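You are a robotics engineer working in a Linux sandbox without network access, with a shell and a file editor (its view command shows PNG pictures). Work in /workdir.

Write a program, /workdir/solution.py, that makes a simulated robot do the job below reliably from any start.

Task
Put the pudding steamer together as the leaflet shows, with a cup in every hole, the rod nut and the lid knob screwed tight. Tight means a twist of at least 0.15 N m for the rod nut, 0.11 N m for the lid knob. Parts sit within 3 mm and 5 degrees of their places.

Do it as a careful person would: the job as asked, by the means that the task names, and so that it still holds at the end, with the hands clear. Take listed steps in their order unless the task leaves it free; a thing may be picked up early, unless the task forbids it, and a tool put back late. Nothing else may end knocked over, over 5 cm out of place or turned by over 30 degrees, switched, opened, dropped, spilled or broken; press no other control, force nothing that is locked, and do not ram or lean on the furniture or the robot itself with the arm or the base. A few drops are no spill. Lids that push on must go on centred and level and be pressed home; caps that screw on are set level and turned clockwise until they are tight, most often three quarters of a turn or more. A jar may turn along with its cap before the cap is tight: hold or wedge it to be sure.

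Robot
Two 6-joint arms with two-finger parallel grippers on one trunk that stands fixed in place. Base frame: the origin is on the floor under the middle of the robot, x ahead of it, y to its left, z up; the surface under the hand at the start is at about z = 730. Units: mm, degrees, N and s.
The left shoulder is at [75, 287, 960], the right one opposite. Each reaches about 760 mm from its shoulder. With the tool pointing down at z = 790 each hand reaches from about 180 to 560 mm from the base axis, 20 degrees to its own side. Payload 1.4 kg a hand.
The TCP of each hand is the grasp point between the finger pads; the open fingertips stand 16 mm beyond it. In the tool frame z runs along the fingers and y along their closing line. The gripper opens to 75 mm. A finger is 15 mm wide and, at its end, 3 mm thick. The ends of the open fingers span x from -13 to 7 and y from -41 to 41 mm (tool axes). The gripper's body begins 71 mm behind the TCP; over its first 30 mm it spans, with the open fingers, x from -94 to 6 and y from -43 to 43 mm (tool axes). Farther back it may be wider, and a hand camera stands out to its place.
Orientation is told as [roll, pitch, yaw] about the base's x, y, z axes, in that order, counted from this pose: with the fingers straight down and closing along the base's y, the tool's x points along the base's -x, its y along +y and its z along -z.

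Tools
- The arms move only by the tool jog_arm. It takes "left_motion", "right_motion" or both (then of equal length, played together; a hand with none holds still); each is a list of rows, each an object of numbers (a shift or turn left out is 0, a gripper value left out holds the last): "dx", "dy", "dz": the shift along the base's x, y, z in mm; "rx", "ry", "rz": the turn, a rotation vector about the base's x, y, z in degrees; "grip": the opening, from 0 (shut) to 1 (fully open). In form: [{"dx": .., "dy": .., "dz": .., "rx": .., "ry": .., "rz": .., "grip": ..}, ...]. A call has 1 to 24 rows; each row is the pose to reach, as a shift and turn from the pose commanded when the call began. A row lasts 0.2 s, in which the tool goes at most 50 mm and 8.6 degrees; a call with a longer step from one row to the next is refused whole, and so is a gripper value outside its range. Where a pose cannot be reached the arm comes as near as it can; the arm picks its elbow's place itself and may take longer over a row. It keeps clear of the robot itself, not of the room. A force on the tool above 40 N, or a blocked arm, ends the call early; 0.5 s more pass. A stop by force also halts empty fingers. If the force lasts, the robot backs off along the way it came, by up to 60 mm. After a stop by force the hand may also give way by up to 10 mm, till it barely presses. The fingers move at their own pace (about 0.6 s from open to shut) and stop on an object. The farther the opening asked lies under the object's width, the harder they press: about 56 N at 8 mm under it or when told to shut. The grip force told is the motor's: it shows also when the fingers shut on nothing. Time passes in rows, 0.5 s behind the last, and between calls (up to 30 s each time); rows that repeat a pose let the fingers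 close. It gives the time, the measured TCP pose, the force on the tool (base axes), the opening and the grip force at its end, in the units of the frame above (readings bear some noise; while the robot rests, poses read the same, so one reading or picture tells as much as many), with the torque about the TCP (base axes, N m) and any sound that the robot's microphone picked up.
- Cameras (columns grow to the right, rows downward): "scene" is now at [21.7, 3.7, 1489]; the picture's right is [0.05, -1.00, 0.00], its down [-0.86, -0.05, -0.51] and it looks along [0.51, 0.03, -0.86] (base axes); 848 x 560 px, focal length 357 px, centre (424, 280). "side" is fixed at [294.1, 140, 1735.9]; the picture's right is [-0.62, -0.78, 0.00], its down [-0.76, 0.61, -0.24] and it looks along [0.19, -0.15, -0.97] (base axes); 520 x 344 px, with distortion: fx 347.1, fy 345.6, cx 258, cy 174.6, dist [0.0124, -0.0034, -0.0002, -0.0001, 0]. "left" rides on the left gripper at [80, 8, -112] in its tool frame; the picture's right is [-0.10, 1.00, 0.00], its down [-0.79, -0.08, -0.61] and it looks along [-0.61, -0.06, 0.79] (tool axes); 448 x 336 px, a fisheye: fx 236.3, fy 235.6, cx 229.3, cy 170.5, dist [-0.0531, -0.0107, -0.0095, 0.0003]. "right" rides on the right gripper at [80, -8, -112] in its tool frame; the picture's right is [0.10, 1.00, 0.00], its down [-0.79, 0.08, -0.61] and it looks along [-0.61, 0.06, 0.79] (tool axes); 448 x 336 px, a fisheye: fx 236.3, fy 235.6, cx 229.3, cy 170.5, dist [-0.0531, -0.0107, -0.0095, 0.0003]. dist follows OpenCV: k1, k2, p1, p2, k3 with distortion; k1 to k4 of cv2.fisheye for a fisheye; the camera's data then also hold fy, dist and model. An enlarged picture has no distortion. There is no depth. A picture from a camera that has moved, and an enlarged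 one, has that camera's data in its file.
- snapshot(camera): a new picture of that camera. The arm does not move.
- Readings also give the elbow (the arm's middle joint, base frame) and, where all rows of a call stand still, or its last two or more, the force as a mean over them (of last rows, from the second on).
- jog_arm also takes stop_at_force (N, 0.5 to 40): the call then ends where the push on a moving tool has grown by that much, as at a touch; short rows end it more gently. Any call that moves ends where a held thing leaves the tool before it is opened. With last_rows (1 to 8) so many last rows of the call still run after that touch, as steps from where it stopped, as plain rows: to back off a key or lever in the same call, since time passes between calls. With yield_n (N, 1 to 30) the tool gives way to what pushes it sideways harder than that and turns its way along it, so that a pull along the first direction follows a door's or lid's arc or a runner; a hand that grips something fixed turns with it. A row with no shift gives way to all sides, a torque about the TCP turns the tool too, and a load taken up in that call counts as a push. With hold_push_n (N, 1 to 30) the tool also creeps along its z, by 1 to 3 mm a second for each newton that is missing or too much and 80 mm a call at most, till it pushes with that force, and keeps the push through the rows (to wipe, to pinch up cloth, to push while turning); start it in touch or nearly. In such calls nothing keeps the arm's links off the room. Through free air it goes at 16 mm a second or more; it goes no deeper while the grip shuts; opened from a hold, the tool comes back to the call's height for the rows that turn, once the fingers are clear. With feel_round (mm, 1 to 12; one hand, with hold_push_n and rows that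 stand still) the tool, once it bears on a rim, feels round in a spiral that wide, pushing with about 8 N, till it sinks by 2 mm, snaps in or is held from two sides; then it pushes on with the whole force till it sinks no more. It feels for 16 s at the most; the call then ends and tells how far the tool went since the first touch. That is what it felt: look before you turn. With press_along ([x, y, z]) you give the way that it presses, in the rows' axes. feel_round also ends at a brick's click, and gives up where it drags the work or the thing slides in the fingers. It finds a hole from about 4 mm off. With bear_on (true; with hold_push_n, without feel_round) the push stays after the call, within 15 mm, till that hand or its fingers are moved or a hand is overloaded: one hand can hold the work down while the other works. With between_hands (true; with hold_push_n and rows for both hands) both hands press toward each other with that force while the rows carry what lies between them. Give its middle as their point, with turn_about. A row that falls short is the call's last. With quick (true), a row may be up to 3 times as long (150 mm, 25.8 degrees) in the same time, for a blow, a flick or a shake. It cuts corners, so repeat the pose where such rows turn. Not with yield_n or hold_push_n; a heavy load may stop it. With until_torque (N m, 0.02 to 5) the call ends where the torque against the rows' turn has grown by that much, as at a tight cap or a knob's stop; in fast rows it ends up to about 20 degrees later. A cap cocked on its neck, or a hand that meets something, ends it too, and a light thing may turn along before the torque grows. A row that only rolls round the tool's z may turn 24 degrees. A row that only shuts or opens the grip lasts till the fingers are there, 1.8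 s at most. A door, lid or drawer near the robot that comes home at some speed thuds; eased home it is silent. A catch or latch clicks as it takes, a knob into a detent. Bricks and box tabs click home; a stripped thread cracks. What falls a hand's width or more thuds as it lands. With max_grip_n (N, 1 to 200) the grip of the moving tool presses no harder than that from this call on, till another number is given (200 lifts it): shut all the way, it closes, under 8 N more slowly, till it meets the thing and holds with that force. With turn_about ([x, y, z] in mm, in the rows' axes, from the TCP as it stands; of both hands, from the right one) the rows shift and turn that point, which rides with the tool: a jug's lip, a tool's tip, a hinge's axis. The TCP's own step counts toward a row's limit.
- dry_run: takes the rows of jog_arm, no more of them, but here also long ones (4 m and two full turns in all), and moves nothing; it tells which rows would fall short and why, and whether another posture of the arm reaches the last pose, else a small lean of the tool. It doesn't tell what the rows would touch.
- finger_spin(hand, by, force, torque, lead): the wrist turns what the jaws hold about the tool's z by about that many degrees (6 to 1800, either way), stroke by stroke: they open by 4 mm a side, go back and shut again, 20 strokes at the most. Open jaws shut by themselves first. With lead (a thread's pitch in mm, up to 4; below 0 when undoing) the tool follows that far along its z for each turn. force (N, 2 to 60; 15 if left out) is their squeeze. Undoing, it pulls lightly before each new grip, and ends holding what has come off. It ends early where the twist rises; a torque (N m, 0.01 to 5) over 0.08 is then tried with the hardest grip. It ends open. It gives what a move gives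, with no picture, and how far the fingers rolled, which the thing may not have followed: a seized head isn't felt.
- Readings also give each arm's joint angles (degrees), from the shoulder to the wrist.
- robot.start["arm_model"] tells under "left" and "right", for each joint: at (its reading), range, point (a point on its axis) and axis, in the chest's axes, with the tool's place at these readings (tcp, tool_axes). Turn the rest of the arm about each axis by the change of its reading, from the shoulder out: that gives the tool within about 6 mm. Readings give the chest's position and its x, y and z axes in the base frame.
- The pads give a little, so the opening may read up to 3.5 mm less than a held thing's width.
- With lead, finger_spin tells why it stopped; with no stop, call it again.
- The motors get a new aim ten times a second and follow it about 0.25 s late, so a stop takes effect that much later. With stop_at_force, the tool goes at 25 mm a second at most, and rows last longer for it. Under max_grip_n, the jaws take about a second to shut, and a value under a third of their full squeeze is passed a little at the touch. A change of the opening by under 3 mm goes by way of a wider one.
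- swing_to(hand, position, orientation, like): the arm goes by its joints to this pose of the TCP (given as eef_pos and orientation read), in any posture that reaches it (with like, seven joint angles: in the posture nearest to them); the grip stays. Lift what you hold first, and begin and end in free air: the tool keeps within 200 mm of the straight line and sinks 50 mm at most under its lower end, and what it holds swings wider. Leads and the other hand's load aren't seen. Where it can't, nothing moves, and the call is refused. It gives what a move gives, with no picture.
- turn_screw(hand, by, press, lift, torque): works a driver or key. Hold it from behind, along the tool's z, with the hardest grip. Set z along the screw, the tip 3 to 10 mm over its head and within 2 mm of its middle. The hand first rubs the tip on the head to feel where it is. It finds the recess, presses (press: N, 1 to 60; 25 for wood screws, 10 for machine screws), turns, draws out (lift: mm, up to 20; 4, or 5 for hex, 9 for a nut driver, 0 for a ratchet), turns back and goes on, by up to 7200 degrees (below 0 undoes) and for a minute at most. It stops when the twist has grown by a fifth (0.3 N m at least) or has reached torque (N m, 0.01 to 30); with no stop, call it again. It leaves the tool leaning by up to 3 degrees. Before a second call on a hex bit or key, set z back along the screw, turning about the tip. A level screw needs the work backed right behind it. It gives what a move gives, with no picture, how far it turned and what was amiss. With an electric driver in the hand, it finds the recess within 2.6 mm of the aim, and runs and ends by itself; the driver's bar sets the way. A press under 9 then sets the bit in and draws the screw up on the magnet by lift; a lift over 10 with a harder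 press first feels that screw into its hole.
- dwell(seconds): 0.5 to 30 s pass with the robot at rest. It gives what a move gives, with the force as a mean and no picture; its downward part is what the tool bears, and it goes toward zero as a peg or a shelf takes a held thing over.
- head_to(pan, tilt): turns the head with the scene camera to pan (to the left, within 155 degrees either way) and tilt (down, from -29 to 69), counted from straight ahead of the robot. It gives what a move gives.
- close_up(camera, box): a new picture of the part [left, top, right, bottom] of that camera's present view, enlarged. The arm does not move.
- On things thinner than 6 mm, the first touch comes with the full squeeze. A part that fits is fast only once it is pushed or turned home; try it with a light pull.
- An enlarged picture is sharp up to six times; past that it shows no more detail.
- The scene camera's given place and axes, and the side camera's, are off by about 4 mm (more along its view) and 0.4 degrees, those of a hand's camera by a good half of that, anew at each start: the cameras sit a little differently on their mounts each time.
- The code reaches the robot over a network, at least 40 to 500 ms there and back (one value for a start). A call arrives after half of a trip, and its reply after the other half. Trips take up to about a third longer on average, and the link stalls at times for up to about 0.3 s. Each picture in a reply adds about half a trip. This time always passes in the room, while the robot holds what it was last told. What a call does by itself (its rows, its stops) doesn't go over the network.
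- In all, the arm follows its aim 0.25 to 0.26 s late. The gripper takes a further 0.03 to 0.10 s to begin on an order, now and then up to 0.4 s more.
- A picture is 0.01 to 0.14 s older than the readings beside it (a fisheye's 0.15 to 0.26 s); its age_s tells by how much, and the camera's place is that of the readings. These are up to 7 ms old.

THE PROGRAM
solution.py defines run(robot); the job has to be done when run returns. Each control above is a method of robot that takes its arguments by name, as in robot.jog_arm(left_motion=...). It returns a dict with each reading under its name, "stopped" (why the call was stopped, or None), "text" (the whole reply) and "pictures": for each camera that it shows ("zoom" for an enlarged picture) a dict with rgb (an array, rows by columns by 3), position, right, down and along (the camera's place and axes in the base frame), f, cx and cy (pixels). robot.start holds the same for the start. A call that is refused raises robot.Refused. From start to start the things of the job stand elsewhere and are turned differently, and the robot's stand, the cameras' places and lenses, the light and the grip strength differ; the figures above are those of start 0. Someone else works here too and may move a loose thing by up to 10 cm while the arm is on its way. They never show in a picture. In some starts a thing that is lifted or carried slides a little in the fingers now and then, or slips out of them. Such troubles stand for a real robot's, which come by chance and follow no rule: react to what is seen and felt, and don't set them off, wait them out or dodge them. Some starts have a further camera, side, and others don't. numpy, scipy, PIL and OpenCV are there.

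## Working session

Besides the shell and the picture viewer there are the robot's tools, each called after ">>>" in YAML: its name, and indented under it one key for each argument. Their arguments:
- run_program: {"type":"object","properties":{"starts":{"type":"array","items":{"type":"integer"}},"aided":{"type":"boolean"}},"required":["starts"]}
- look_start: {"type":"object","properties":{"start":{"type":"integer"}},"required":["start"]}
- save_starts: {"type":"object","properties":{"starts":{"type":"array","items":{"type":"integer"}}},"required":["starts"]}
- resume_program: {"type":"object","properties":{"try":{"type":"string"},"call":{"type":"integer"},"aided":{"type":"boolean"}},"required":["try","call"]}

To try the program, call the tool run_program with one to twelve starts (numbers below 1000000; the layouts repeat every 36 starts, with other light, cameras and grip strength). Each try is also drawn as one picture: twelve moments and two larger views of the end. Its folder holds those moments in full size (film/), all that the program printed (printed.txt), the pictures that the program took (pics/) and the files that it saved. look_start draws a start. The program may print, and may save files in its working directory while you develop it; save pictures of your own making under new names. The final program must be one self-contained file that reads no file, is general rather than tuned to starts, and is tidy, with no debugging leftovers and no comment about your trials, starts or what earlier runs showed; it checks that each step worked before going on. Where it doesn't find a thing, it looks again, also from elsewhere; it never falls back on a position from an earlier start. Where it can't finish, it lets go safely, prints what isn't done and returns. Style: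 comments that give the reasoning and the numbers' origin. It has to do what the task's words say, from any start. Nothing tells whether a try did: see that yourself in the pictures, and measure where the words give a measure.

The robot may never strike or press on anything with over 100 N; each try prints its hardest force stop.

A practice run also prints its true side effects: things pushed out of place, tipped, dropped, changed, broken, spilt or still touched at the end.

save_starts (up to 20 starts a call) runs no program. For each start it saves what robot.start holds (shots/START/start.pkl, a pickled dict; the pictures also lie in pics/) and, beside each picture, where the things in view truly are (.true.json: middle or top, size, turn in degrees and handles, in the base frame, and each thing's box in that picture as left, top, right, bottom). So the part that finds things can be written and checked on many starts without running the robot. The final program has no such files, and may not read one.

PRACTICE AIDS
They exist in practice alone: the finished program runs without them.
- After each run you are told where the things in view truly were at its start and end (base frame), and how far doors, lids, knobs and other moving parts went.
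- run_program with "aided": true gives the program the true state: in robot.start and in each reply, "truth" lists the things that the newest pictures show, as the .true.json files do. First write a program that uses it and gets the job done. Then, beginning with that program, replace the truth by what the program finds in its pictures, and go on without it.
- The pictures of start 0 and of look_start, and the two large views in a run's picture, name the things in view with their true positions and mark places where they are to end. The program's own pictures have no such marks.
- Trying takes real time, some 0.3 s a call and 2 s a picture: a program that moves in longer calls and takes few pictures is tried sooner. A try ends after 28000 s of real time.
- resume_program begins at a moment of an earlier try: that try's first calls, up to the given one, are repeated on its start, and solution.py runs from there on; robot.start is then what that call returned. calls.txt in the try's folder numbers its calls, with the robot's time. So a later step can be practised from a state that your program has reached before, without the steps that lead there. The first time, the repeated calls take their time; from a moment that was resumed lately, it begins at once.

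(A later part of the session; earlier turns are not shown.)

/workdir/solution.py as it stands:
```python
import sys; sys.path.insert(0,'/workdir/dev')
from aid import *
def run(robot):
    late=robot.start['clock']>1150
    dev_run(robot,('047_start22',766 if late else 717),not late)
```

```bash
cd /workdir; sed -n 795,870p runs/048_start22/log.txt | cut -c1-260; grep -n "swung" -B25 -A10 src/s8*.py | sed -n 1,140p
```

```text
55-        tool, before, slopes = arm.expect()
56-        camera = Body(tool @ arm.mount)
57-        screens = [Body(tool, shape=Gripper(arm.opening()))]
58-        if arm.held:
59-            screens.append(Body(tool @ arm.held.pose, arm.held.name))
60-        parts = [self.scene.board] + self.scene.parts
61-        root = np.linalg.cholesky(before)
62-        fit = Fit(pictures, camera, parts, [Freedom([camera] + screens, root, tool[:3, 3]), *freedoms], screens,
63-                  [Freedom([part], part.doubt, part.middle()) for part in parts]).search().refine()
64-        if sum(fit.count(part) for part in parts if fit.support(part) > 0.5) < min(40, sum(map(fit.count, parts)) / 2 - 5):
65-            raise Trouble(f"the {arm.name} hand's camera does not show what was expected")
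66-        arm.learn(slopes, before, root @ fit.state[:6], root @ fit.spread[:6, :6] @ root.T)
67-        for part in parts:
68-            part.pose = fit.pose_of(part, minor=False)
69-        return fit
70-
71-    def look_at(self, arm, part, doubt, play=1.0):
72-        """See where a part at rest is and, if it is on the steamer, how that has moved."""
73-        freedoms = self.scene.play(play) * self.scene.in_pan(part) + [Freedom([part], doubt, part.middle())]
74-        support = self.locate(arm, self.pictures(arm, part.skin()), freedoms).support(part)
75-        if support < 0.45:
76-            raise Trouble(f"the {part.name} is not where it was expected: {support:.0%} of its edges are seen")
77-
78-    def inspect_held(self, arm, pictures):
79-        """Fit the pose of the held part in the tool's axes, searching wider if it has slid in the fingers. The lid's
80:        mirroring wall misleads about its lean by up to 2 degrees, so it is taken to hang as before unless it has swung farther."""
81-        held, fingers = arm.held, Body(np.eye(4), shape=Gripper(arm.opening()))
82-        if abs(arm.opening() - HANDLING[held.name].width) > 4.5:
83-            raise Trouble(f"the {held.name} has left the fingers")
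84-        screens = [fingers] + [Body(inverse(arm.pose()) @ pan.pose, "pan") for pan in self.scene.stack()[:1]]
85-
86-        def fitted(slide, pitch):
87-            roll = 0.2 if held.name == "lid" else 1.5
88-            freedom = Freedom([held], [slide, 0.7, slide, roll, pitch, roll], PINCH)
89-            return Fit(pictures, Body(arm.mount), [held], [freedom], screens).search().refine()
90-
--
302-
303-        def aim(shift, angle=0):
304-            return pose(rz(yaw + angle), seat.target() + shift) @ inverse(held.pose)
305-
306-        def look(play, gate):
307-            below = carry(pose(place=seat.place() + (gate - 12) * UP), held.shape.skin)
308-            pictures = self.pictures(arm, np.r_[carry(arm.pose(), held.skin()), below])
309-            self.inspect_held(arm, pictures)
310-            base = self.scene.one(seat.base)
311-            fit = self.locate(arm, pictures, self.scene.play(play))
312-            if fit.count(base) > 20 and fit.support(base) < 0.35:
313-                raise Trouble(f"the {seat.base} is not where it was seen")
314-
315-        yaw, hover = delivery(), gates[0][0] + HOVER
316-        self.travel(arm, aim((hover + RUN_UP) * UP))
317-        arm.land(aim(hover * UP), 3.0, 2)
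318-        look(2, gates[0][0])
319-        if seat.yaws() is not None or not arm.reaches(aim(hover * UP), aim(0 * UP), margin=1):
320-            yaw = delivery()
321-        for top, play in gates:
322-            arm.land(aim((top + 4.5) * UP), 2 * play, 3, held.place())
323-            before = held.place()
324-            look(1, top)
325-            if seat.name == "lid" and top < gates[0][0] and length(held.place() - before) > 4:  # it has 6 mm of room round the tiers
326-                arm.follow(arm.postures([aim(rise * UP) for rise in np.linspace(top + 8, hover, 8)]), 8.0)
327:                raise Trouble("the lid has swung in the fingers, and may have pushed the tiers")
328-            shift = self.pass_gate(arm, aim, look, top, play, threaded)
329-        height = gates[0][0] - 5 if threaded else 0
330-        try:
331-            if threaded:
332-                arm.follow(arm.postures([aim(shift + height * UP, -angle) for angle in np.linspace(0, FIRST_TURN, 10)]),
333-                           press=THREADS[seat.name].push)
334-            else:
335-                self.lower(arm, aim, shift, seat)
336-        finally:  # drawn back from here, the part might take the steamer along
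337-            part = self.let_go(arm, pose(rz(yaw), seat.target() + height * UP), narrow_opening(seat.name))
```

```bash
cd /workdir; python3 dev/build.py; wc -l solution.py; cp solution.py /tmp/built_v8.py; rm -rf /tmp/src_v8; cp -r src /tmp/src_v8
```

```text
unused arg edges_from frame
unused arg edges_from eye
undefined set()
2317 lines; longest 149
2316 solution.py
```

```bash
cd /workdir; grep -n 'TROUBLE' runs/048_start22/log.txt; n=$(grep -n 'TROUBLE' runs/048_start22/log.txt | head -1 | cut -d: -f1); sed -n "$((n-45)),$((n+3))p" runs/048_start22/log.txt | cut -c1-240
```

```text
88: 849   !! TROUBLE in put the lid has swung in the fingers, and may have pushed the tiers
 804   look_at= nut[477.3 6.5 834.9]l0 e[2.3 3.5 -1.1]t0 over seat [0.0 0.0 -0.0]
 806   land= approach miss [0.9 -0.9 0.8 0.1 -0.1 -0.1] F [0.5 0.5 1.0] Tz -0.01 w 40.50
 807   slide= sink [475.6 7.7 846.9] miss [-0.0 0.0 -0.5 0.1 0.0 -0.1] F [1.0 0.4 0.0] Tz -0.02 w 40.50
 809   * 0809_012_locate cam [-0.3 -0.2 -0.3 0.1 -0.0 -0.0] boar:52:1.00 pan:69:0.94 foot:21:0.67 cup:41:0.54 flat:145:0.81 cup:63:0.46 cup:119:0.73 cup:109:0.62 nut:140:0.83 knob:80:0.64 lid:51:0.88
 809   look_at= nut[477.9 7.2 835.1]l0 e[2.9 4.2 -0.9]t0 over seat [0.0 0.0 0.2]
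 810   grip= 0 200 F [-0.1 0.4 0.4] Tz 0.00 w 23.10
 812   * 0812_013_locate cam [0.1 0.1 -0.5 -0.0 -0.0 -0.0] boar:67:1.00 pan:144:0.94 foot:38:0.87 cup:56:0.77 flat:234:0.82 cup:102:0.59 cup:220:0.74 cup:164:0.70 nut:94:0.73 knob:77:0.56 lid:98:0.92
 812   see_stack= [1.7 -1.2 0.0 0.0 0.0 0.3] pan[479.2 5.3 764.6]l0 e[2.2 4.3 -0.4]t0; foot[477.5 6.5 791.1]l0 e[2.5 3.5 -0.9]t0
 816   * 0816_014_locate cam [0.2 0.2 -0.4 -0.0 -0.0 0.1] boar:65:1.00 pan:136:0.93 foot:70:0.94 cup:74:0.70 flat:234:0.82 cup:102:0.58 cup:218:0.73 cup:164:0.71 nut:92:0.74 knob:71:0.59 lid:100:0.94
 816   see_stack= [-0.1 -0.4 0.0 0.0 0.0 0.4] pan[479.1 5.1 764.6]l0 e[2.1 3.1 -0.4]t0; foot[479.2 5.6 791.1]l0 e[2.2 3.6 -0.9]t0
 817   grip= 35.10 F [0.7 0.4 0.2] Tz 0.02 w 35.40
 818   slide= leave_stack [481.1 4.1 885.1] miss [0.6 0.2 -0.5 0.0 -0.1 -0.1] F [-0.2 0.3 -0.3] Tz 0.00 w 35.40
 820   * 0820_015_locate cam [0.0 -0.1 0.1 0.0 0.0 0.0] boar:69:1.00 pan:107:0.92 foot:44:0.93 cup:35:0.51 flat:294:0.87 cup:152:0.58 cup:232:0.72 cup:210:0.62 nut:136:0.90 knob:71:0.61 lid:176:0.84 cup[0.3 0.8 0.0 -0.0 0.0 -0.1] cup[0.2 0.
 820   see_stack= [-0.2 -0.7 0.0 0.0 0.0 0.7] pan[479.3 5.7 764.6]l0 e[2.3 3.7 -0.4]t0; foot[479.5 6.4 791.1]l0 e[2.5 4.4 0.1]t0
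 820 pick lid [539.4 -217.1 790.1] lean 0.09 r30/-0 cost 7.28
 821   travel= l-0/-39 [270.0 470.0 990.0] miss [0.9 -0.6 0.1 0.5 0.1 -0.6]
 822   travel= r30/-0 [535.8 -217.6 875.4] miss [5.5 0.9 -0.1 0.3 -1.2 -0.2]
 824   * 0824_016_locate cam [0.3 -0.5 0.0 0.1 -0.1 -0.1] boar:58:0.98 pan:64:0.67 foot:39:0.36 cup:33:0.61 cup:26:0.50 flat:52:0.77 cup:86:0.49 cup:34:0.53 lid:218:0.82 lid[0.1 1.4 0.0 -0.0 0.0 0.0]
 824   look_at= lid[539.5 -215.7 790.1]l0 e[3.5 6.3 -0.9]t0
 826   land= approach miss [1.2 0.1 1.3 0.1 -0.3 0.1] F [-1.2 0.5 -0.7] Tz -0.02 w 22.40
 827   slide= sink [535.9 -216.3 845.9] miss [1.0 -0.0 1.6 0.1 -0.1 0.2] F [-0.8 0.4 2.0] Tz 0.01 w 22.40
 829   * 0829_017_locate cam [-0.7 0.3 0.1 0.1 -0.0 0.1] boar:53:0.92 pan:58:0.71 foot:37:0.32 cup:47:0.53 cup:29:0.48 flat:52:0.67 cup:77:0.57 cup:37:0.62 lid:216:0.79 lid[-0.7 -0.9 0.0 0.0 -0.0 -0.0]
 829   look_at= lid[538.8 -216.6 790.1]l0 e[2.8 5.4 -0.9]t0
 830   grip= 0 200 F [-0.7 -1.5 0.6] Tz 0.00 w 4.40
 831   slide= pick [536.5 -215.7 883.1] miss [-1.9 -0.6 -5.6 -0.0 1.2 0.1] F [0.0 0.7 -1.2] Tz -0.01 w 4.40
 833   * 0833_018_fitted cam [0.0 0.0 0.0 0.0 0.0 0.0] lid:214:0.75 lid[0.5 -0.1 -1.2 -0.0 1.3 0.0]
 833   * 0833_019_fitted cam [0.0 0.0 0.0 0.0 0.0 0.0] lid:214:0.74
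 833 put lid [479.3 5.7 776.0]
 834   travel= r30/-0 [477.4 4.6 987.2] miss [-2.5 -1.8 -5.0 -0.4 1.3 0.6]
 836   land= put miss [1.6 0.3 1.2 -0.2 -0.2 0.0] F [-0.3 0.6 -1.2] Tz 0.01 w 4.40
 838   * 0838_020_fitted cam [0.0 0.0 0.0 0.0 0.0 0.0] lid:214:0.88 lid[1.0 -0.1 -0.6 0.0 0.8 -0.0]
 838   * 0838_021_fitted cam [0.0 0.0 0.0 0.0 0.0 0.0] lid:220:0.88
 838   * 0838_022_locate cam [-0.3 -0.4 0.1 -0.1 0.0 0.1] boar:56:0.95 foot[-0.9 1.0 0.0 0.0 0.0 0.0] cup[-0.9 1.0 0.0 -0.0 -0.0 0.0] cup[-0.9 1.0 0.0 0.0 -0.0 0.0]
 839   land= put miss [0.2 -0.6 1.7 -0.0 0.0 0.1] F [1.6 0.8 -0.4] Tz 0.01 w 4.40
 841   * 0841_023_fitted cam [0.0 0.0 0.0 0.0 0.0 0.0] lid:216:0.86
 841   * 0841_024_fitted cam [0.0 0.0 0.0 0.0 0.0 0.0] lid:220:0.85
 841   * 0841_025_locate cam [-0.2 -0.2 -0.5 0.0 -0.1 0.1] boar:69:0.96 pan:13:1.00
 841   pass_gate 68 3 False
 842     land= pass_gate miss [1.0 -1.2 0.5 -0.2 -0.0 -0.1] F [-0.1 0.8 -0.8] Tz -0.05 w 4.40
 843     slide= pass_gate [477.0 5.8 940.3] miss [1.1 -0.5 3.5 -0.1 -0.3 -0.1] F [0.3 0.2 -0.5] Tz -0.02 w 4.40
 843   pass_gate= [0.0 0.0 0.0]
 846   land= put miss [0.3 -0.6 -3.1 -0.4 0.1 -0.1] F [0.7 0.5 -1.2] Tz -0.02 w 4.40
 848   * 0848_026_fitted cam [0.0 0.0 0.0 0.0 0.0 0.0] lid:205:0.92 lid[7.6 1.0 -5.2 -0.1 5.9 0.1]
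 848   * 0848_027_locate cam [-0.3 -0.1 0.0 0.1 -0.1 0.0] boar:89:1.00 pan:25:0.92
 849   follow put press 0 miss [-5.7 -3.5 -10.0 -1.0 1.7 -0.0] F [0.4 0.4 -0.6] Tz 0.01 w 4.40
 849   !! TROUBLE in put the lid has swung in the fingers, and may have pushed the tiers
 849 ===== take_stock clock 1287 real 1112
 850 travel= r36/28 [377.5 -470.0 996.4] miss [-3.0 -1.2 -2.6 0.3 1.0 -0.2]
 850 survey
```

>>> run_program:
  starts: [24,25,26,27]

```text
start 24: the program ran to its end; ended at 1645 s after 942 calls; force stops 0; side effects: none; picture: runs/050_start24/film.png
truly, at the start (base frame, mm): steamer pan middle [590.0, 31.0, 765.0], turned -90.0 degrees; footed tier middle [423.0, 42.0, 788.0], turned -90.0 degrees; spacer tube middle [451.0, -106.0, 762.0], turned 62.0 degrees; flat tier middle [586.0, -170.0, 750.0], turned -79.0 degrees; pudding cup middle [383.0, 315.0, 758.0], turned 90.0 degrees; pudding cup middle [383.0, 234.0, 758.0], turned 90.0 degrees; pudding cup middle [383.0, 153.0, 758.0], turned 90.0 degrees; pudding cup middle [464.0, 315.0, 758.0], turned 90.0 degrees; pudding cup middle [464.0, 234.0, 758.0], turned 90.0 degrees; pudding cup middle [464.0, 153.0, 758.0], turned 90.0 degrees; domed lid middle [614.0, 262.0, 791.0], turned -16.0 degrees; rod nut middle [317.0, -69.0, 742.0], turned 91.0 degrees; lid knob middle [460.0, -214.0, 756.0], turned 10.0 degrees; green t-shirt middle [486.0, 490.0, 760.0], its own corners (two of the hem, then the upper outer ends) [[507.0, 535.0, 736.0], [472.0, 483.0, 761.0], [575.0, 579.0, 736.0], [403.0, 520.0, 735.0]], the middle of its top edge [583.0, 410.0, 737.0], 20% lying open; steamer board middle [515.0, 32.0, 741.0], turned -90.0 degrees; folded maroon t-shirt middle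 [535.0, -423.0, 761.0], turned -89.0 degrees
truly, at the end (base frame, mm): steamer pan middle [498.0, 11.0, 765.0], turned -94.0 degrees; footed tier middle [498.0, 10.0, 791.0], turned -152.0 degrees; spacer tube middle [498.0, 11.0, 790.0], turned -2.0 degrees; flat tier middle [498.0, 11.0, 818.0], turned -154.0 degrees; pudding cup middle [520.0, 44.0, 766.0], turned -16.0 degrees; pudding cup middle [457.0, 12.0, 766.0], turned -53.0 degrees; pudding cup middle [518.0, -27.0, 766.0], turned 22.0 degrees; pudding cup middle [518.0, -25.0, 809.0], turned -14.0 degrees; pudding cup middle [521.0, 45.0, 809.0], turned -3.0 degrees; pudding cup middle [459.0, 13.0, 809.0], turned -15.0 degrees; domed lid middle [499.0, 11.0, 825.0], turned -66.0 degrees; rod nut middle [498.0, 10.0, 836.0], turned -138.0 degrees; lid knob middle [499.0, 11.0, 878.0], turned 104.0 degrees; green t-shirt middle [486.0, 490.0, 760.0], its own corners (two of the hem, then the upper outer ends) [[507.0, 535.0, 736.0], [472.0, 483.0, 761.0], [575.0, 579.0, 736.0], [403.0, 520.0, 735.0]], the middle of its top edge [583.0, 410.0, 737.0], 20% lying open; folded maroon t-shirt middle [535.0, -423.0, 761.0], turned -89.0 degrees; folded grey t-shirt middle [543.0, -418.0, 740.0], turned -91.0 degrees
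Setback: the flat tier is not where it was expected: 7% of its edges are seen.
Setback: the right arm stopped: stopped in row 14 (right hand): the held thing left the tool; the commanded pose is now the measured one.
The steamer is put together.

start 25: the program ran to its end; ended at 1430 s after 872 calls; force stops 0; side effects: none; picture: runs/050_start25/film.png
truly, at the start (base frame, mm): steamer pan middle [614.0, 1.0, 765.0], turned -89.0 degrees; footed tier middle [408.0, 7.0, 788.0], turned -19.0 degrees; spacer tube middle [420.0, -217.0, 762.0], turned -10.0 degrees; flat tier middle [630.0, -208.0, 750.0], turned 91.0 degrees; pudding cup middle [391.0, 329.0, 758.0], turned 173.0 degrees; pudding cup middle [357.0, 224.0, 758.0], turned -13.0 degrees; pudding cup middle [382.0, 151.0, 758.0], turned 90.0 degrees; pudding cup middle [463.0, 313.0, 758.0], turned 90.0 degrees; pudding cup middle [463.0, 232.0, 758.0], turned 90.0 degrees; pudding cup middle [463.0, 151.0, 758.0], turned 90.0 degrees; domed lid middle [595.0, 252.0, 791.0], turned 90.0 degrees; rod nut middle [373.0, -218.0, 751.0], turned -106.0 degrees; lid knob middle [472.0, -241.0, 756.0], turned 81.0 degrees; steamer board middle [515.0, 30.0, 741.0], turned -90.0 degrees; folded maroon t-shirt middle [535.0, -423.0, 761.0], turned -89.0 degrees; folded grey t-shirt middle [543.0, -418.0, 740.0], turned -91.0 degrees
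truly, at the end (base frame, mm): steamer pan middle [515.0, -39.0, 765.0], turned -90.0 degrees; footed tier middle [515.0, -40.0, 791.0], turned -90.0 degrees; spacer tube middle [515.0, -39.0, 790.0], turned -75.0 degrees; flat tier middle [515.0, -39.0, 818.0], turned 31.0 degrees; pudding cup middle [494.0, -75.0, 766.0], turned 33.0 degrees; pudding cup middle [556.0, -40.0, 766.0], turned -145.0 degrees; pudding cup middle [494.0, -5.0, 766.0], turned -16.0 degrees; pudding cup middle [554.0, -38.0, 809.0], turned -41.0 degrees; pudding cup middle [492.0, -4.0, 809.0], turned -9.0 degrees; pudding cup middle [494.0, -73.0, 809.0], turned -10.0 degrees; domed lid middle [515.0, -41.0, 825.0], turned 35.0 degrees; rod nut middle [515.0, -40.0, 836.0], turned -152.0 degrees; lid knob middle [515.0, -41.0, 878.0], turned 124.0 degrees; green t-shirt middle [486.0, 490.0, 760.0], its own corners (two of the hem, then the upper outer ends) [[507.0, 535.0, 736.0], [473.0, 483.0, 761.0], [575.0, 579.0, 736.0], [403.0, 520.0, 735.0]], the middle of its top edge [583.0, 410.0, 737.0], 20% lying open; folded maroon t-shirt middle [535.0, -423.0, 761.0], turned -89.0 degrees; folded grey t-shirt middle [543.0, -418.0, 740.0], turned -91.0 degrees
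The steamer is put together.

start 26: the program ran to its end; ended at 1437 s after 888 calls; force stops 0; side effects: none; picture: runs/050_start26/film.png
truly, at the start (base frame, mm): steamer pan middle [540.0, -70.0, 765.0], turned -90.0 degrees; footed tier middle [373.0, -60.0, 788.0], turned -90.0 degrees; spacer tube middle [390.0, -234.0, 762.0], turned -174.0 degrees; flat tier middle [525.0, -278.0, 750.0], turned -2.0 degrees; pudding cup middle [332.0, 213.0, 758.0], turned 90.0 degrees; pudding cup middle [310.0, 133.0, 758.0], turned -132.0 degrees; pudding cup middle [332.0, 51.0, 758.0], turned 90.0 degrees; pudding cup middle [416.0, 230.0, 758.0], turned 82.0 degrees; pudding cup middle [413.0, 132.0, 758.0], turned 90.0 degrees; pudding cup middle [413.0, 51.0, 758.0], turned 90.0 degrees; domed lid middle [545.0, 152.0, 791.0], turned 90.0 degrees; rod nut middle [343.0, -172.0, 751.0], turned -25.0 degrees; lid knob middle [297.0, -305.0, 756.0], turned -69.0 degrees; steamer board middle [465.0, -70.0, 741.0], turned -90.0 degrees; folded maroon t-shirt middle [485.0, -523.0, 761.0], turned -89.0 degrees; folded grey t-shirt middle [493.0, -518.0, 740.0], turned -91.0 degrees
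truly, at the end (base frame, mm): steamer pan middle [503.0, -62.0, 765.0], turned -92.0 degrees; footed tier middle [502.0, -63.0, 791.0], turned 153.0 degrees; spacer tube middle [502.0, -63.0, 790.0], turned 100.0 degrees; flat tier middle [502.0, -62.0, 818.0], turned -90.0 degrees; pudding cup middle [543.0, -61.0, 766.0], turned -45.0 degrees; pudding cup middle [542.0, -62.0, 809.0], turned 110.0 degrees; pudding cup middle [481.0, -26.0, 809.0], turned -18.0 degrees; pudding cup middle [481.0, -98.0, 809.0], turned -45.0 degrees; pudding cup middle [484.0, -101.0, 766.0], turned -37.0 degrees; domed lid middle [502.0, -62.0, 825.0], turned 51.0 degrees; rod nut middle [502.0, -63.0, 836.0], turned -103.0 degrees; lid knob middle [502.0, -62.0, 878.0], turned 21.0 degrees; green t-shirt middle [436.0, 390.0, 760.0], its own corners (two of the hem, then the upper outer ends) [[457.0, 435.0, 736.0], [423.0, 383.0, 761.0], [525.0, 479.0, 736.0], [353.0, 420.0, 735.0]], the middle of its top edge [533.0, 310.0, 737.0], 20% lying open; folded maroon t-shirt middle [485.0, -523.0, 761.0], turned -89.0 degrees; folded grey t-shirt middle [493.0, -518.0, 740.0], turned -91.0 degrees; wash tray middle [562.0, 390.0, 755.0], turned -90.0 degrees
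Setback: the cup is not where it was expected: 39% of its edges are seen.
The steamer is put together.

start 27: the program ran to its end; ended at 1265 s after 765 calls; force stops 0; side effects: none; picture: runs/050_start27/film.png
truly, at the start (base frame, mm): steamer pan middle [590.0, -70.0, 765.0], turned -90.0 degrees; footed tier middle [423.0, -60.0, 788.0], turned -90.0 degrees; spacer tube middle [315.0, 69.0, 750.0], turned 172.0 degrees; flat tier middle [590.0, -292.0, 750.0], turned -90.0 degrees; pudding cup middle [382.0, 213.0, 758.0], turned 90.0 degrees; pudding cup middle [320.0, 145.0, 746.0], turned -99.0 degrees; pudding cup middle [369.0, 72.0, 758.0], turned 177.0 degrees; pudding cup middle [463.0, 213.0, 758.0], turned 90.0 degrees; pudding cup middle [463.0, 132.0, 758.0], turned 90.0 degrees; pudding cup middle [463.0, 51.0, 758.0], turned 90.0 degrees; domed lid middle [595.0, 152.0, 791.0], turned 90.0 degrees; rod nut middle [449.0, -248.0, 751.0], turned -116.0 degrees; lid knob middle [357.0, -205.0, 756.0], turned 87.0 degrees; steamer board middle [515.0, -70.0, 741.0], turned -90.0 degrees; green t-shirt middle [486.0, 390.0, 760.0], its own corners (two of the hem, then the upper outer ends) [[507.0, 435.0, 736.0], [473.0, 383.0, 761.0], [575.0, 479.0, 736.0], [403.0, 420.0, 735.0]], the middle of its top edge [583.0, 310.0, 737.0], 20% lying open; wash tray middle [612.0, 390.0, 755.0], turned -90.0 degrees
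truly, at the end (base frame, mm): steamer pan middle [466.0, -100.0, 765.0], turned -92.0 degrees; footed tier middle [465.0, -101.0, 791.0], turned -152.0 degrees; spacer tube middle [465.0, -100.0, 790.0], turned 87.0 degrees; flat tier middle [465.0, -101.0, 818.0], turned -150.0 degrees; pudding cup middle [485.0, -66.0, 809.0], turned 13.0 degrees; pudding cup middle [487.0, -66.0, 766.0], turned -162.0 degrees; pudding cup middle [424.0, -101.0, 766.0], turned 99.0 degrees; pudding cup middle [485.0, -137.0, 809.0], turned 14.0 degrees; pudding cup middle [425.0, -101.0, 809.0], turned 13.0 degrees; pudding cup middle [484.0, -137.0, 766.0], turned 6.0 degrees; domed lid middle [465.0, -102.0, 825.0], turned 35.0 degrees; rod nut middle [465.0, -101.0, 836.0], turned -127.0 degrees; lid knob middle [465.0, -102.0, 878.0], turned 100.0 degrees; green t-shirt middle [486.0, 390.0, 760.0], its own corners (two of the hem, then the upper outer ends) [[507.0, 435.0, 736.0], [473.0, 383.0, 761.0], [575.0, 479.0, 736.0], [403.0, 420.0, 735.0]], the middle of its top edge [583.0, 310.0, 737.0], 20% lying open; folded maroon t-shirt middle [535.0, -523.0, 761.0], turned -89.0 degrees; folded grey t-shirt middle [543.0, -518.0, 740.0], turned -91.0 degrees
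The steamer is put together.
```

View /workdir/runs/050_start26/film.png

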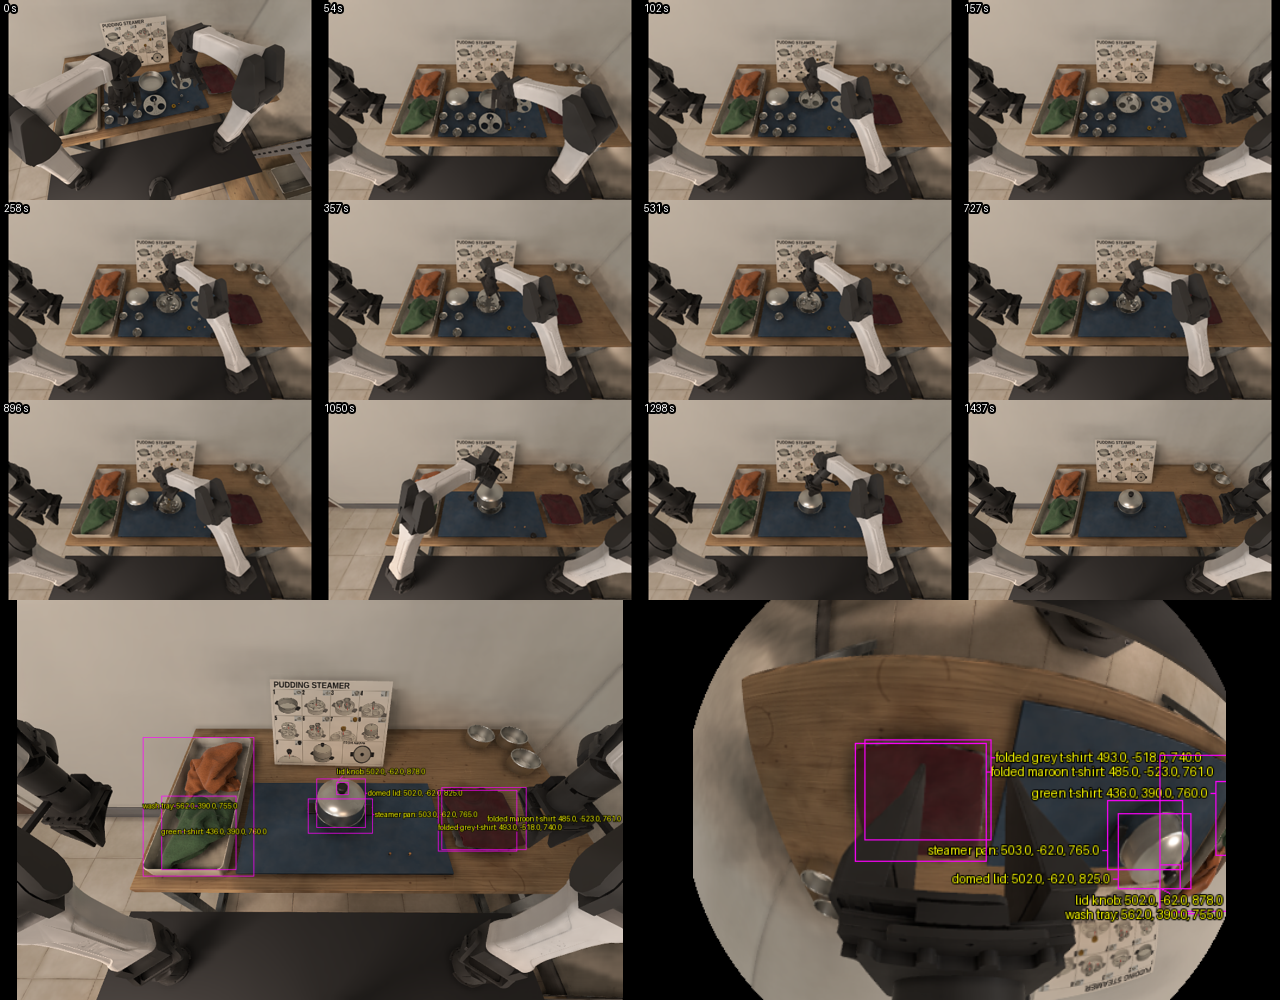

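```bash
cd /workdir; ls runs/050_start26; ls runs/050_start26/film; cat dev/tw.py | head -30; cat dev/endoff.py | head -40
```

```text
calls.txt
film
film.png
pics
printed.txt
solution.py
00_0s.png
01_54s.png
02_102s.png
03_157s.png
04_258s.png
05_357s.png
06_531s.png
07_727s.png
08_896s.png
09_1050s.png
10_1298s.png
11_1437s.png
import re,glob,os,sys,numpy as np
for f in sorted(sum([glob.glob(f'/workdir/runs/{p}*/log.txt') for p in sys.argv[1:]],[])):
    name=None
    def out():
        if name and T: print(f.split('/')[-2],name,side,'base %.3f'%np.median(B or [0]),'|',' / '.join(' '.join('%d'%round(100*t) for t in s)+' F%.0f'%np.mean(F[i] or [0]) for i,s in enumerate(T) if s and max(s)>.12))
    for l in open(f):
        m=re.match(r'\s*\d+ screw (\w+)',l)
        if m: out(); name=m[1]; B=[];T=[];F=[];side=None
        if not name: continue
        m=re.search(r'travel= (\S+) \[(\S+) (\S+)',l)
        if m and side is None: side=m[1]+' d%.0f'%np.hypot(float(m[2])-60,float(m[3])-(300 if m[1][0]=='l' else -300))
        m=re.search(r'follow screw press [34] .*Tz (\S+)',l)
        if m: B.append(float(m[1]))
        if re.search(r'\d+\s+tighten \d',l): T.append([]);F.append([])
        m=re.search(r'follow tighten.*F \[\S+ \S+ (\S+)\] Tz (\S+)',l)
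        if m: T[-1].append(float(m[2])); F[-1].append(float(m[1]))
    out()
from lib import *
import glob
for d in sorted(sum([glob.glob(f'/workdir/runs/{p}*') for p in sys.argv[1:]],[])):
    L=open(d+'/log.txt').read().split('\n'); c=[int(l.split()[0]) for l in L if 'seat 10 lid' in l]
    if not c: continue
    last=None; print(d[-12:],'lid step',c,'pick',[int(l.split()[0]) for l in L if ' pick lid' in l],'knob',[int(l.split()[0]) for l in L if 'seat 11' in l])
    for f in sorted(glob.glob(d+'/*locate.pkl')):
        if int(os.path.basename(f)[:4])<c[0]: continue
        a=load(f); T={NAMES.get(t['name']):np.array(t['centre'][:2]) for t in a['truth']}; P={n:p[:2,3] for n,_,p,_ in a['parts']}
        if 'pan' in T and 'footed tier' in T:
            v=T['footed tier']-T['pan']
            if last is None or (v!=last).any(): print('   ',os.path.basename(f)[:4],'true',v,'est',P['footed tier']-P['pan'],'pan',T['pan'])
            last=v
```

```bash
cd /workdir; ls runs/050_start26/pics | wc -l; ls runs/050_start26/pics | grep png | awk 'NR%8==0' | tr '\n' ' '; sed -n '1,3p;200,203p' runs/050_start26/calls.txt | cut -c1-200; cat dev/pics.py
```

```text
640
008_zoom.png 024_zoom.png 044_right.png 068_right.png 091_right.png 115_right.png 133_left.png 155_right.png 171_right.png 191_right.png 211_right.png 229_right.png 257_right.png 283_left.png 301_left.png 332_scene.png 344_zoom.png 363_zoom.png 381_zoom.png 393_zoom.png 409_zoom.png 428_zoom.png 447_zoom.png 476_zoom.png 513_zoom.png 555_zoom.png 597_zoom.png 639_zoom.png 663_right.png 676_right.png 689_right.png 707_left.png 735_right.png 753_right.png 782_right.png 808_right.png 835_right.png 877_right.png 918_right.png 946_zoom.png 1 4.5 s jog_arm
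2 7.3 s jog_arm
3 8.6 s head_to
200 301.4 s snapshot
201 301.6 s close_up
202 303.7 s jog_arm
203 305.5 s jog_arm
import sys; sys.path.insert(0,'/workdir/dev')
from lib import *
d='/workdir/runs/'+sys.argv[1]+'/pics/'; S=int(sys.argv[2]); cols=int(sys.argv[3])
import glob
fs=[glob.glob(d+f'{int(n):03d}_*.png')[0] for n in sys.argv[4:]]
ims=[]
for f in fs:
    im=Image.open(f).convert('RGB'); ims.append(np.array(im.resize((S*im.width//max(im.size),S*im.height//max(im.size)),Image.LANCZOS)))
sheet(ims,cols,labels=[os.path.basename(f) for f in fs])
```

```bash
cd /workdir/dev; rm -f /tmp/m.png; ls ../runs/050_start26/pics | grep png | sed -n '118,150p' | tr '\n' ' '; python3 pics.py 050_start26 400 3 344 363 381 393 409 428
```

```text
298_left.png 299_zoom.png 301_left.png 302_zoom.png 312_left.png 313_zoom.png 318_right.png 319_zoom.png 325_right.png 326_zoom.png 332_scene.png 333_zoom.png 334_zoom.png 335_zoom.png 336_zoom.png 338_left.png 339_zoom.png 343_left.png 344_zoom.png 347_left.png 348_zoom.png 352_left.png 353_zoom.png 355_left.png 356_zoom.png 362_left.png 363_zoom.png 366_right.png 367_zoom.png 373_right.png 374_zoom.png 376_right.png 377_zoom.png 
```

View /tmp/m.png

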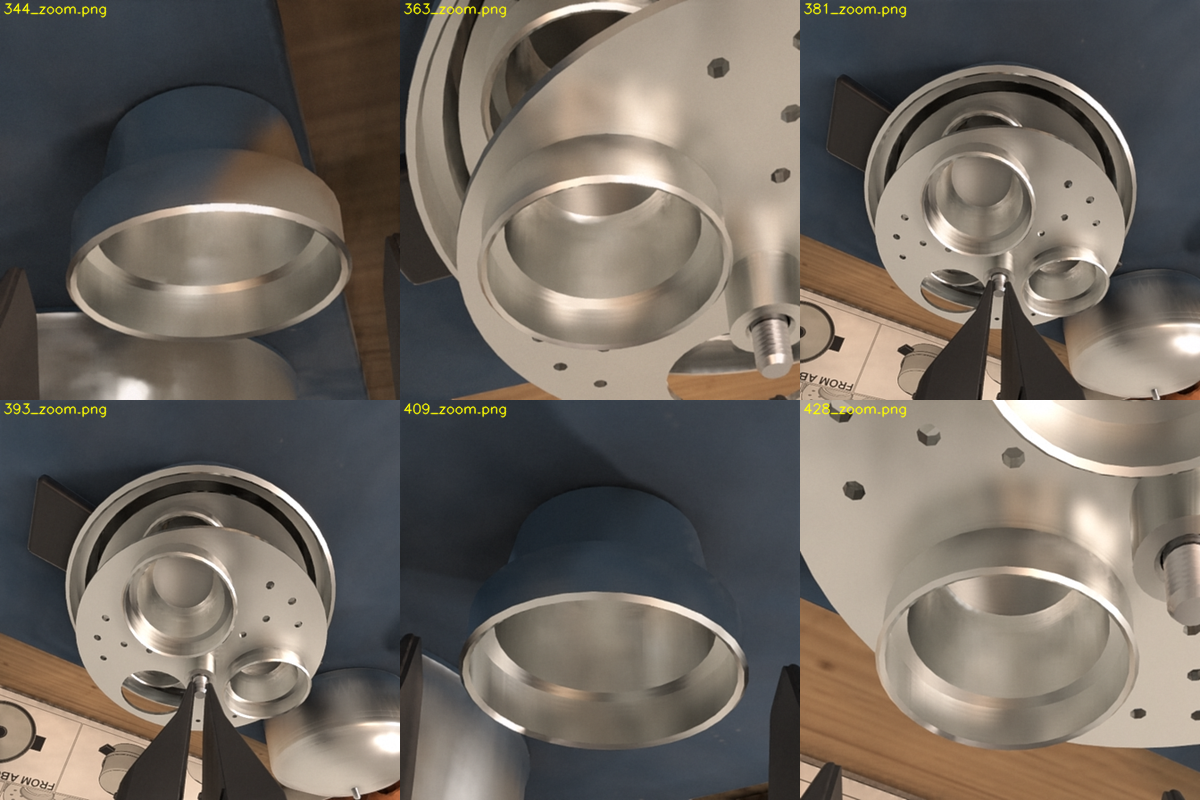

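```bash
cd /workdir/dev; rm -f /tmp/m.png; ls ../runs/050_start26/pics | grep png | sed -n '76,104p' | tr '\n' ' '; python3 pics.py 050_start26 400 3 192 212 230 $(ls ../runs/050_start26/pics | grep 'zoom.png' | awk -F_ '$1>230 && $1<262 {print $1}' | tail -3)
```

```text
183_right.png 184_zoom.png 187_right.png 188_zoom.png 191_right.png 192_zoom.png 196_right.png 197_zoom.png 199_right.png 200_zoom.png 206_right.png 208_zoom.png 211_right.png 212_zoom.png 215_right.png 216_zoom.png 220_right.png 221_zoom.png 224_right.png 225_zoom.png 229_right.png 230_zoom.png 244_right.png 245_zoom.png 247_right.png 248_zoom.png 253_right.png 254_zoom.png 257_right.png 
```

View /tmp/m.png

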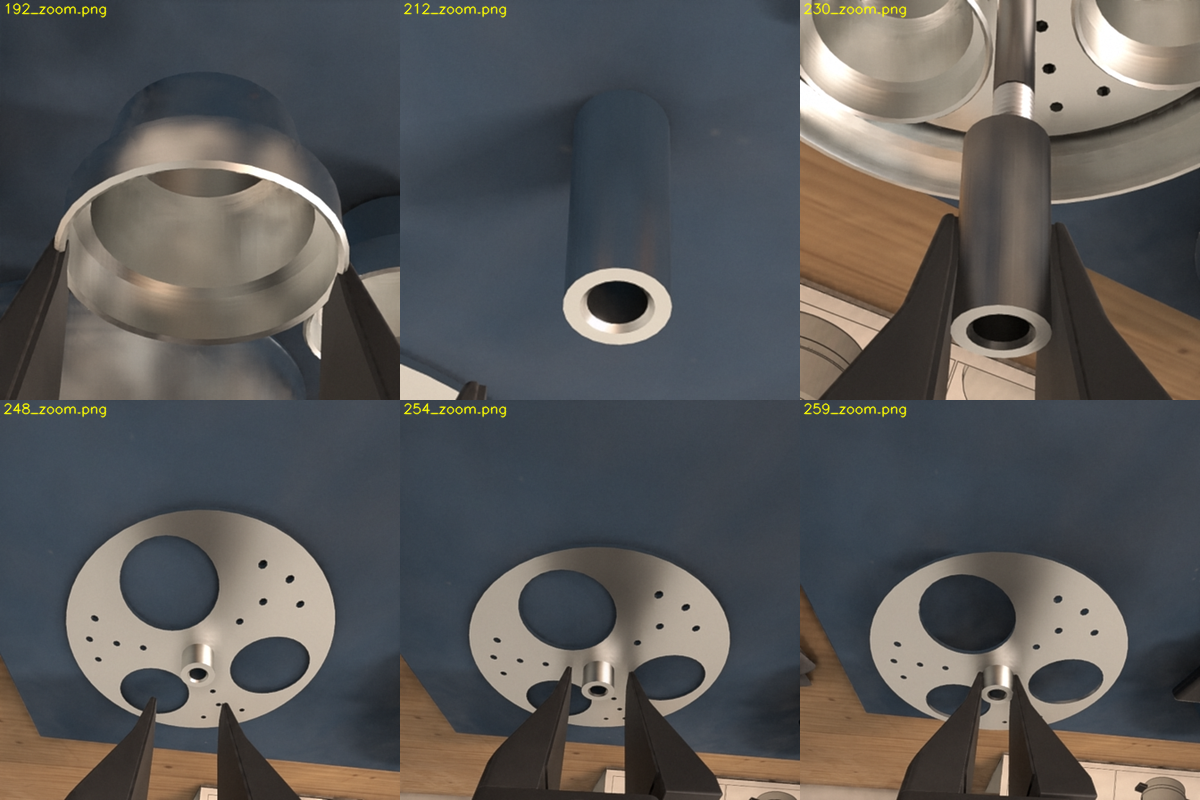

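```bash
cd /workdir/dev; rm -f /tmp/m.png; python3 pics.py 050_start26 600 2 224 244
```

```text
(no output)
```

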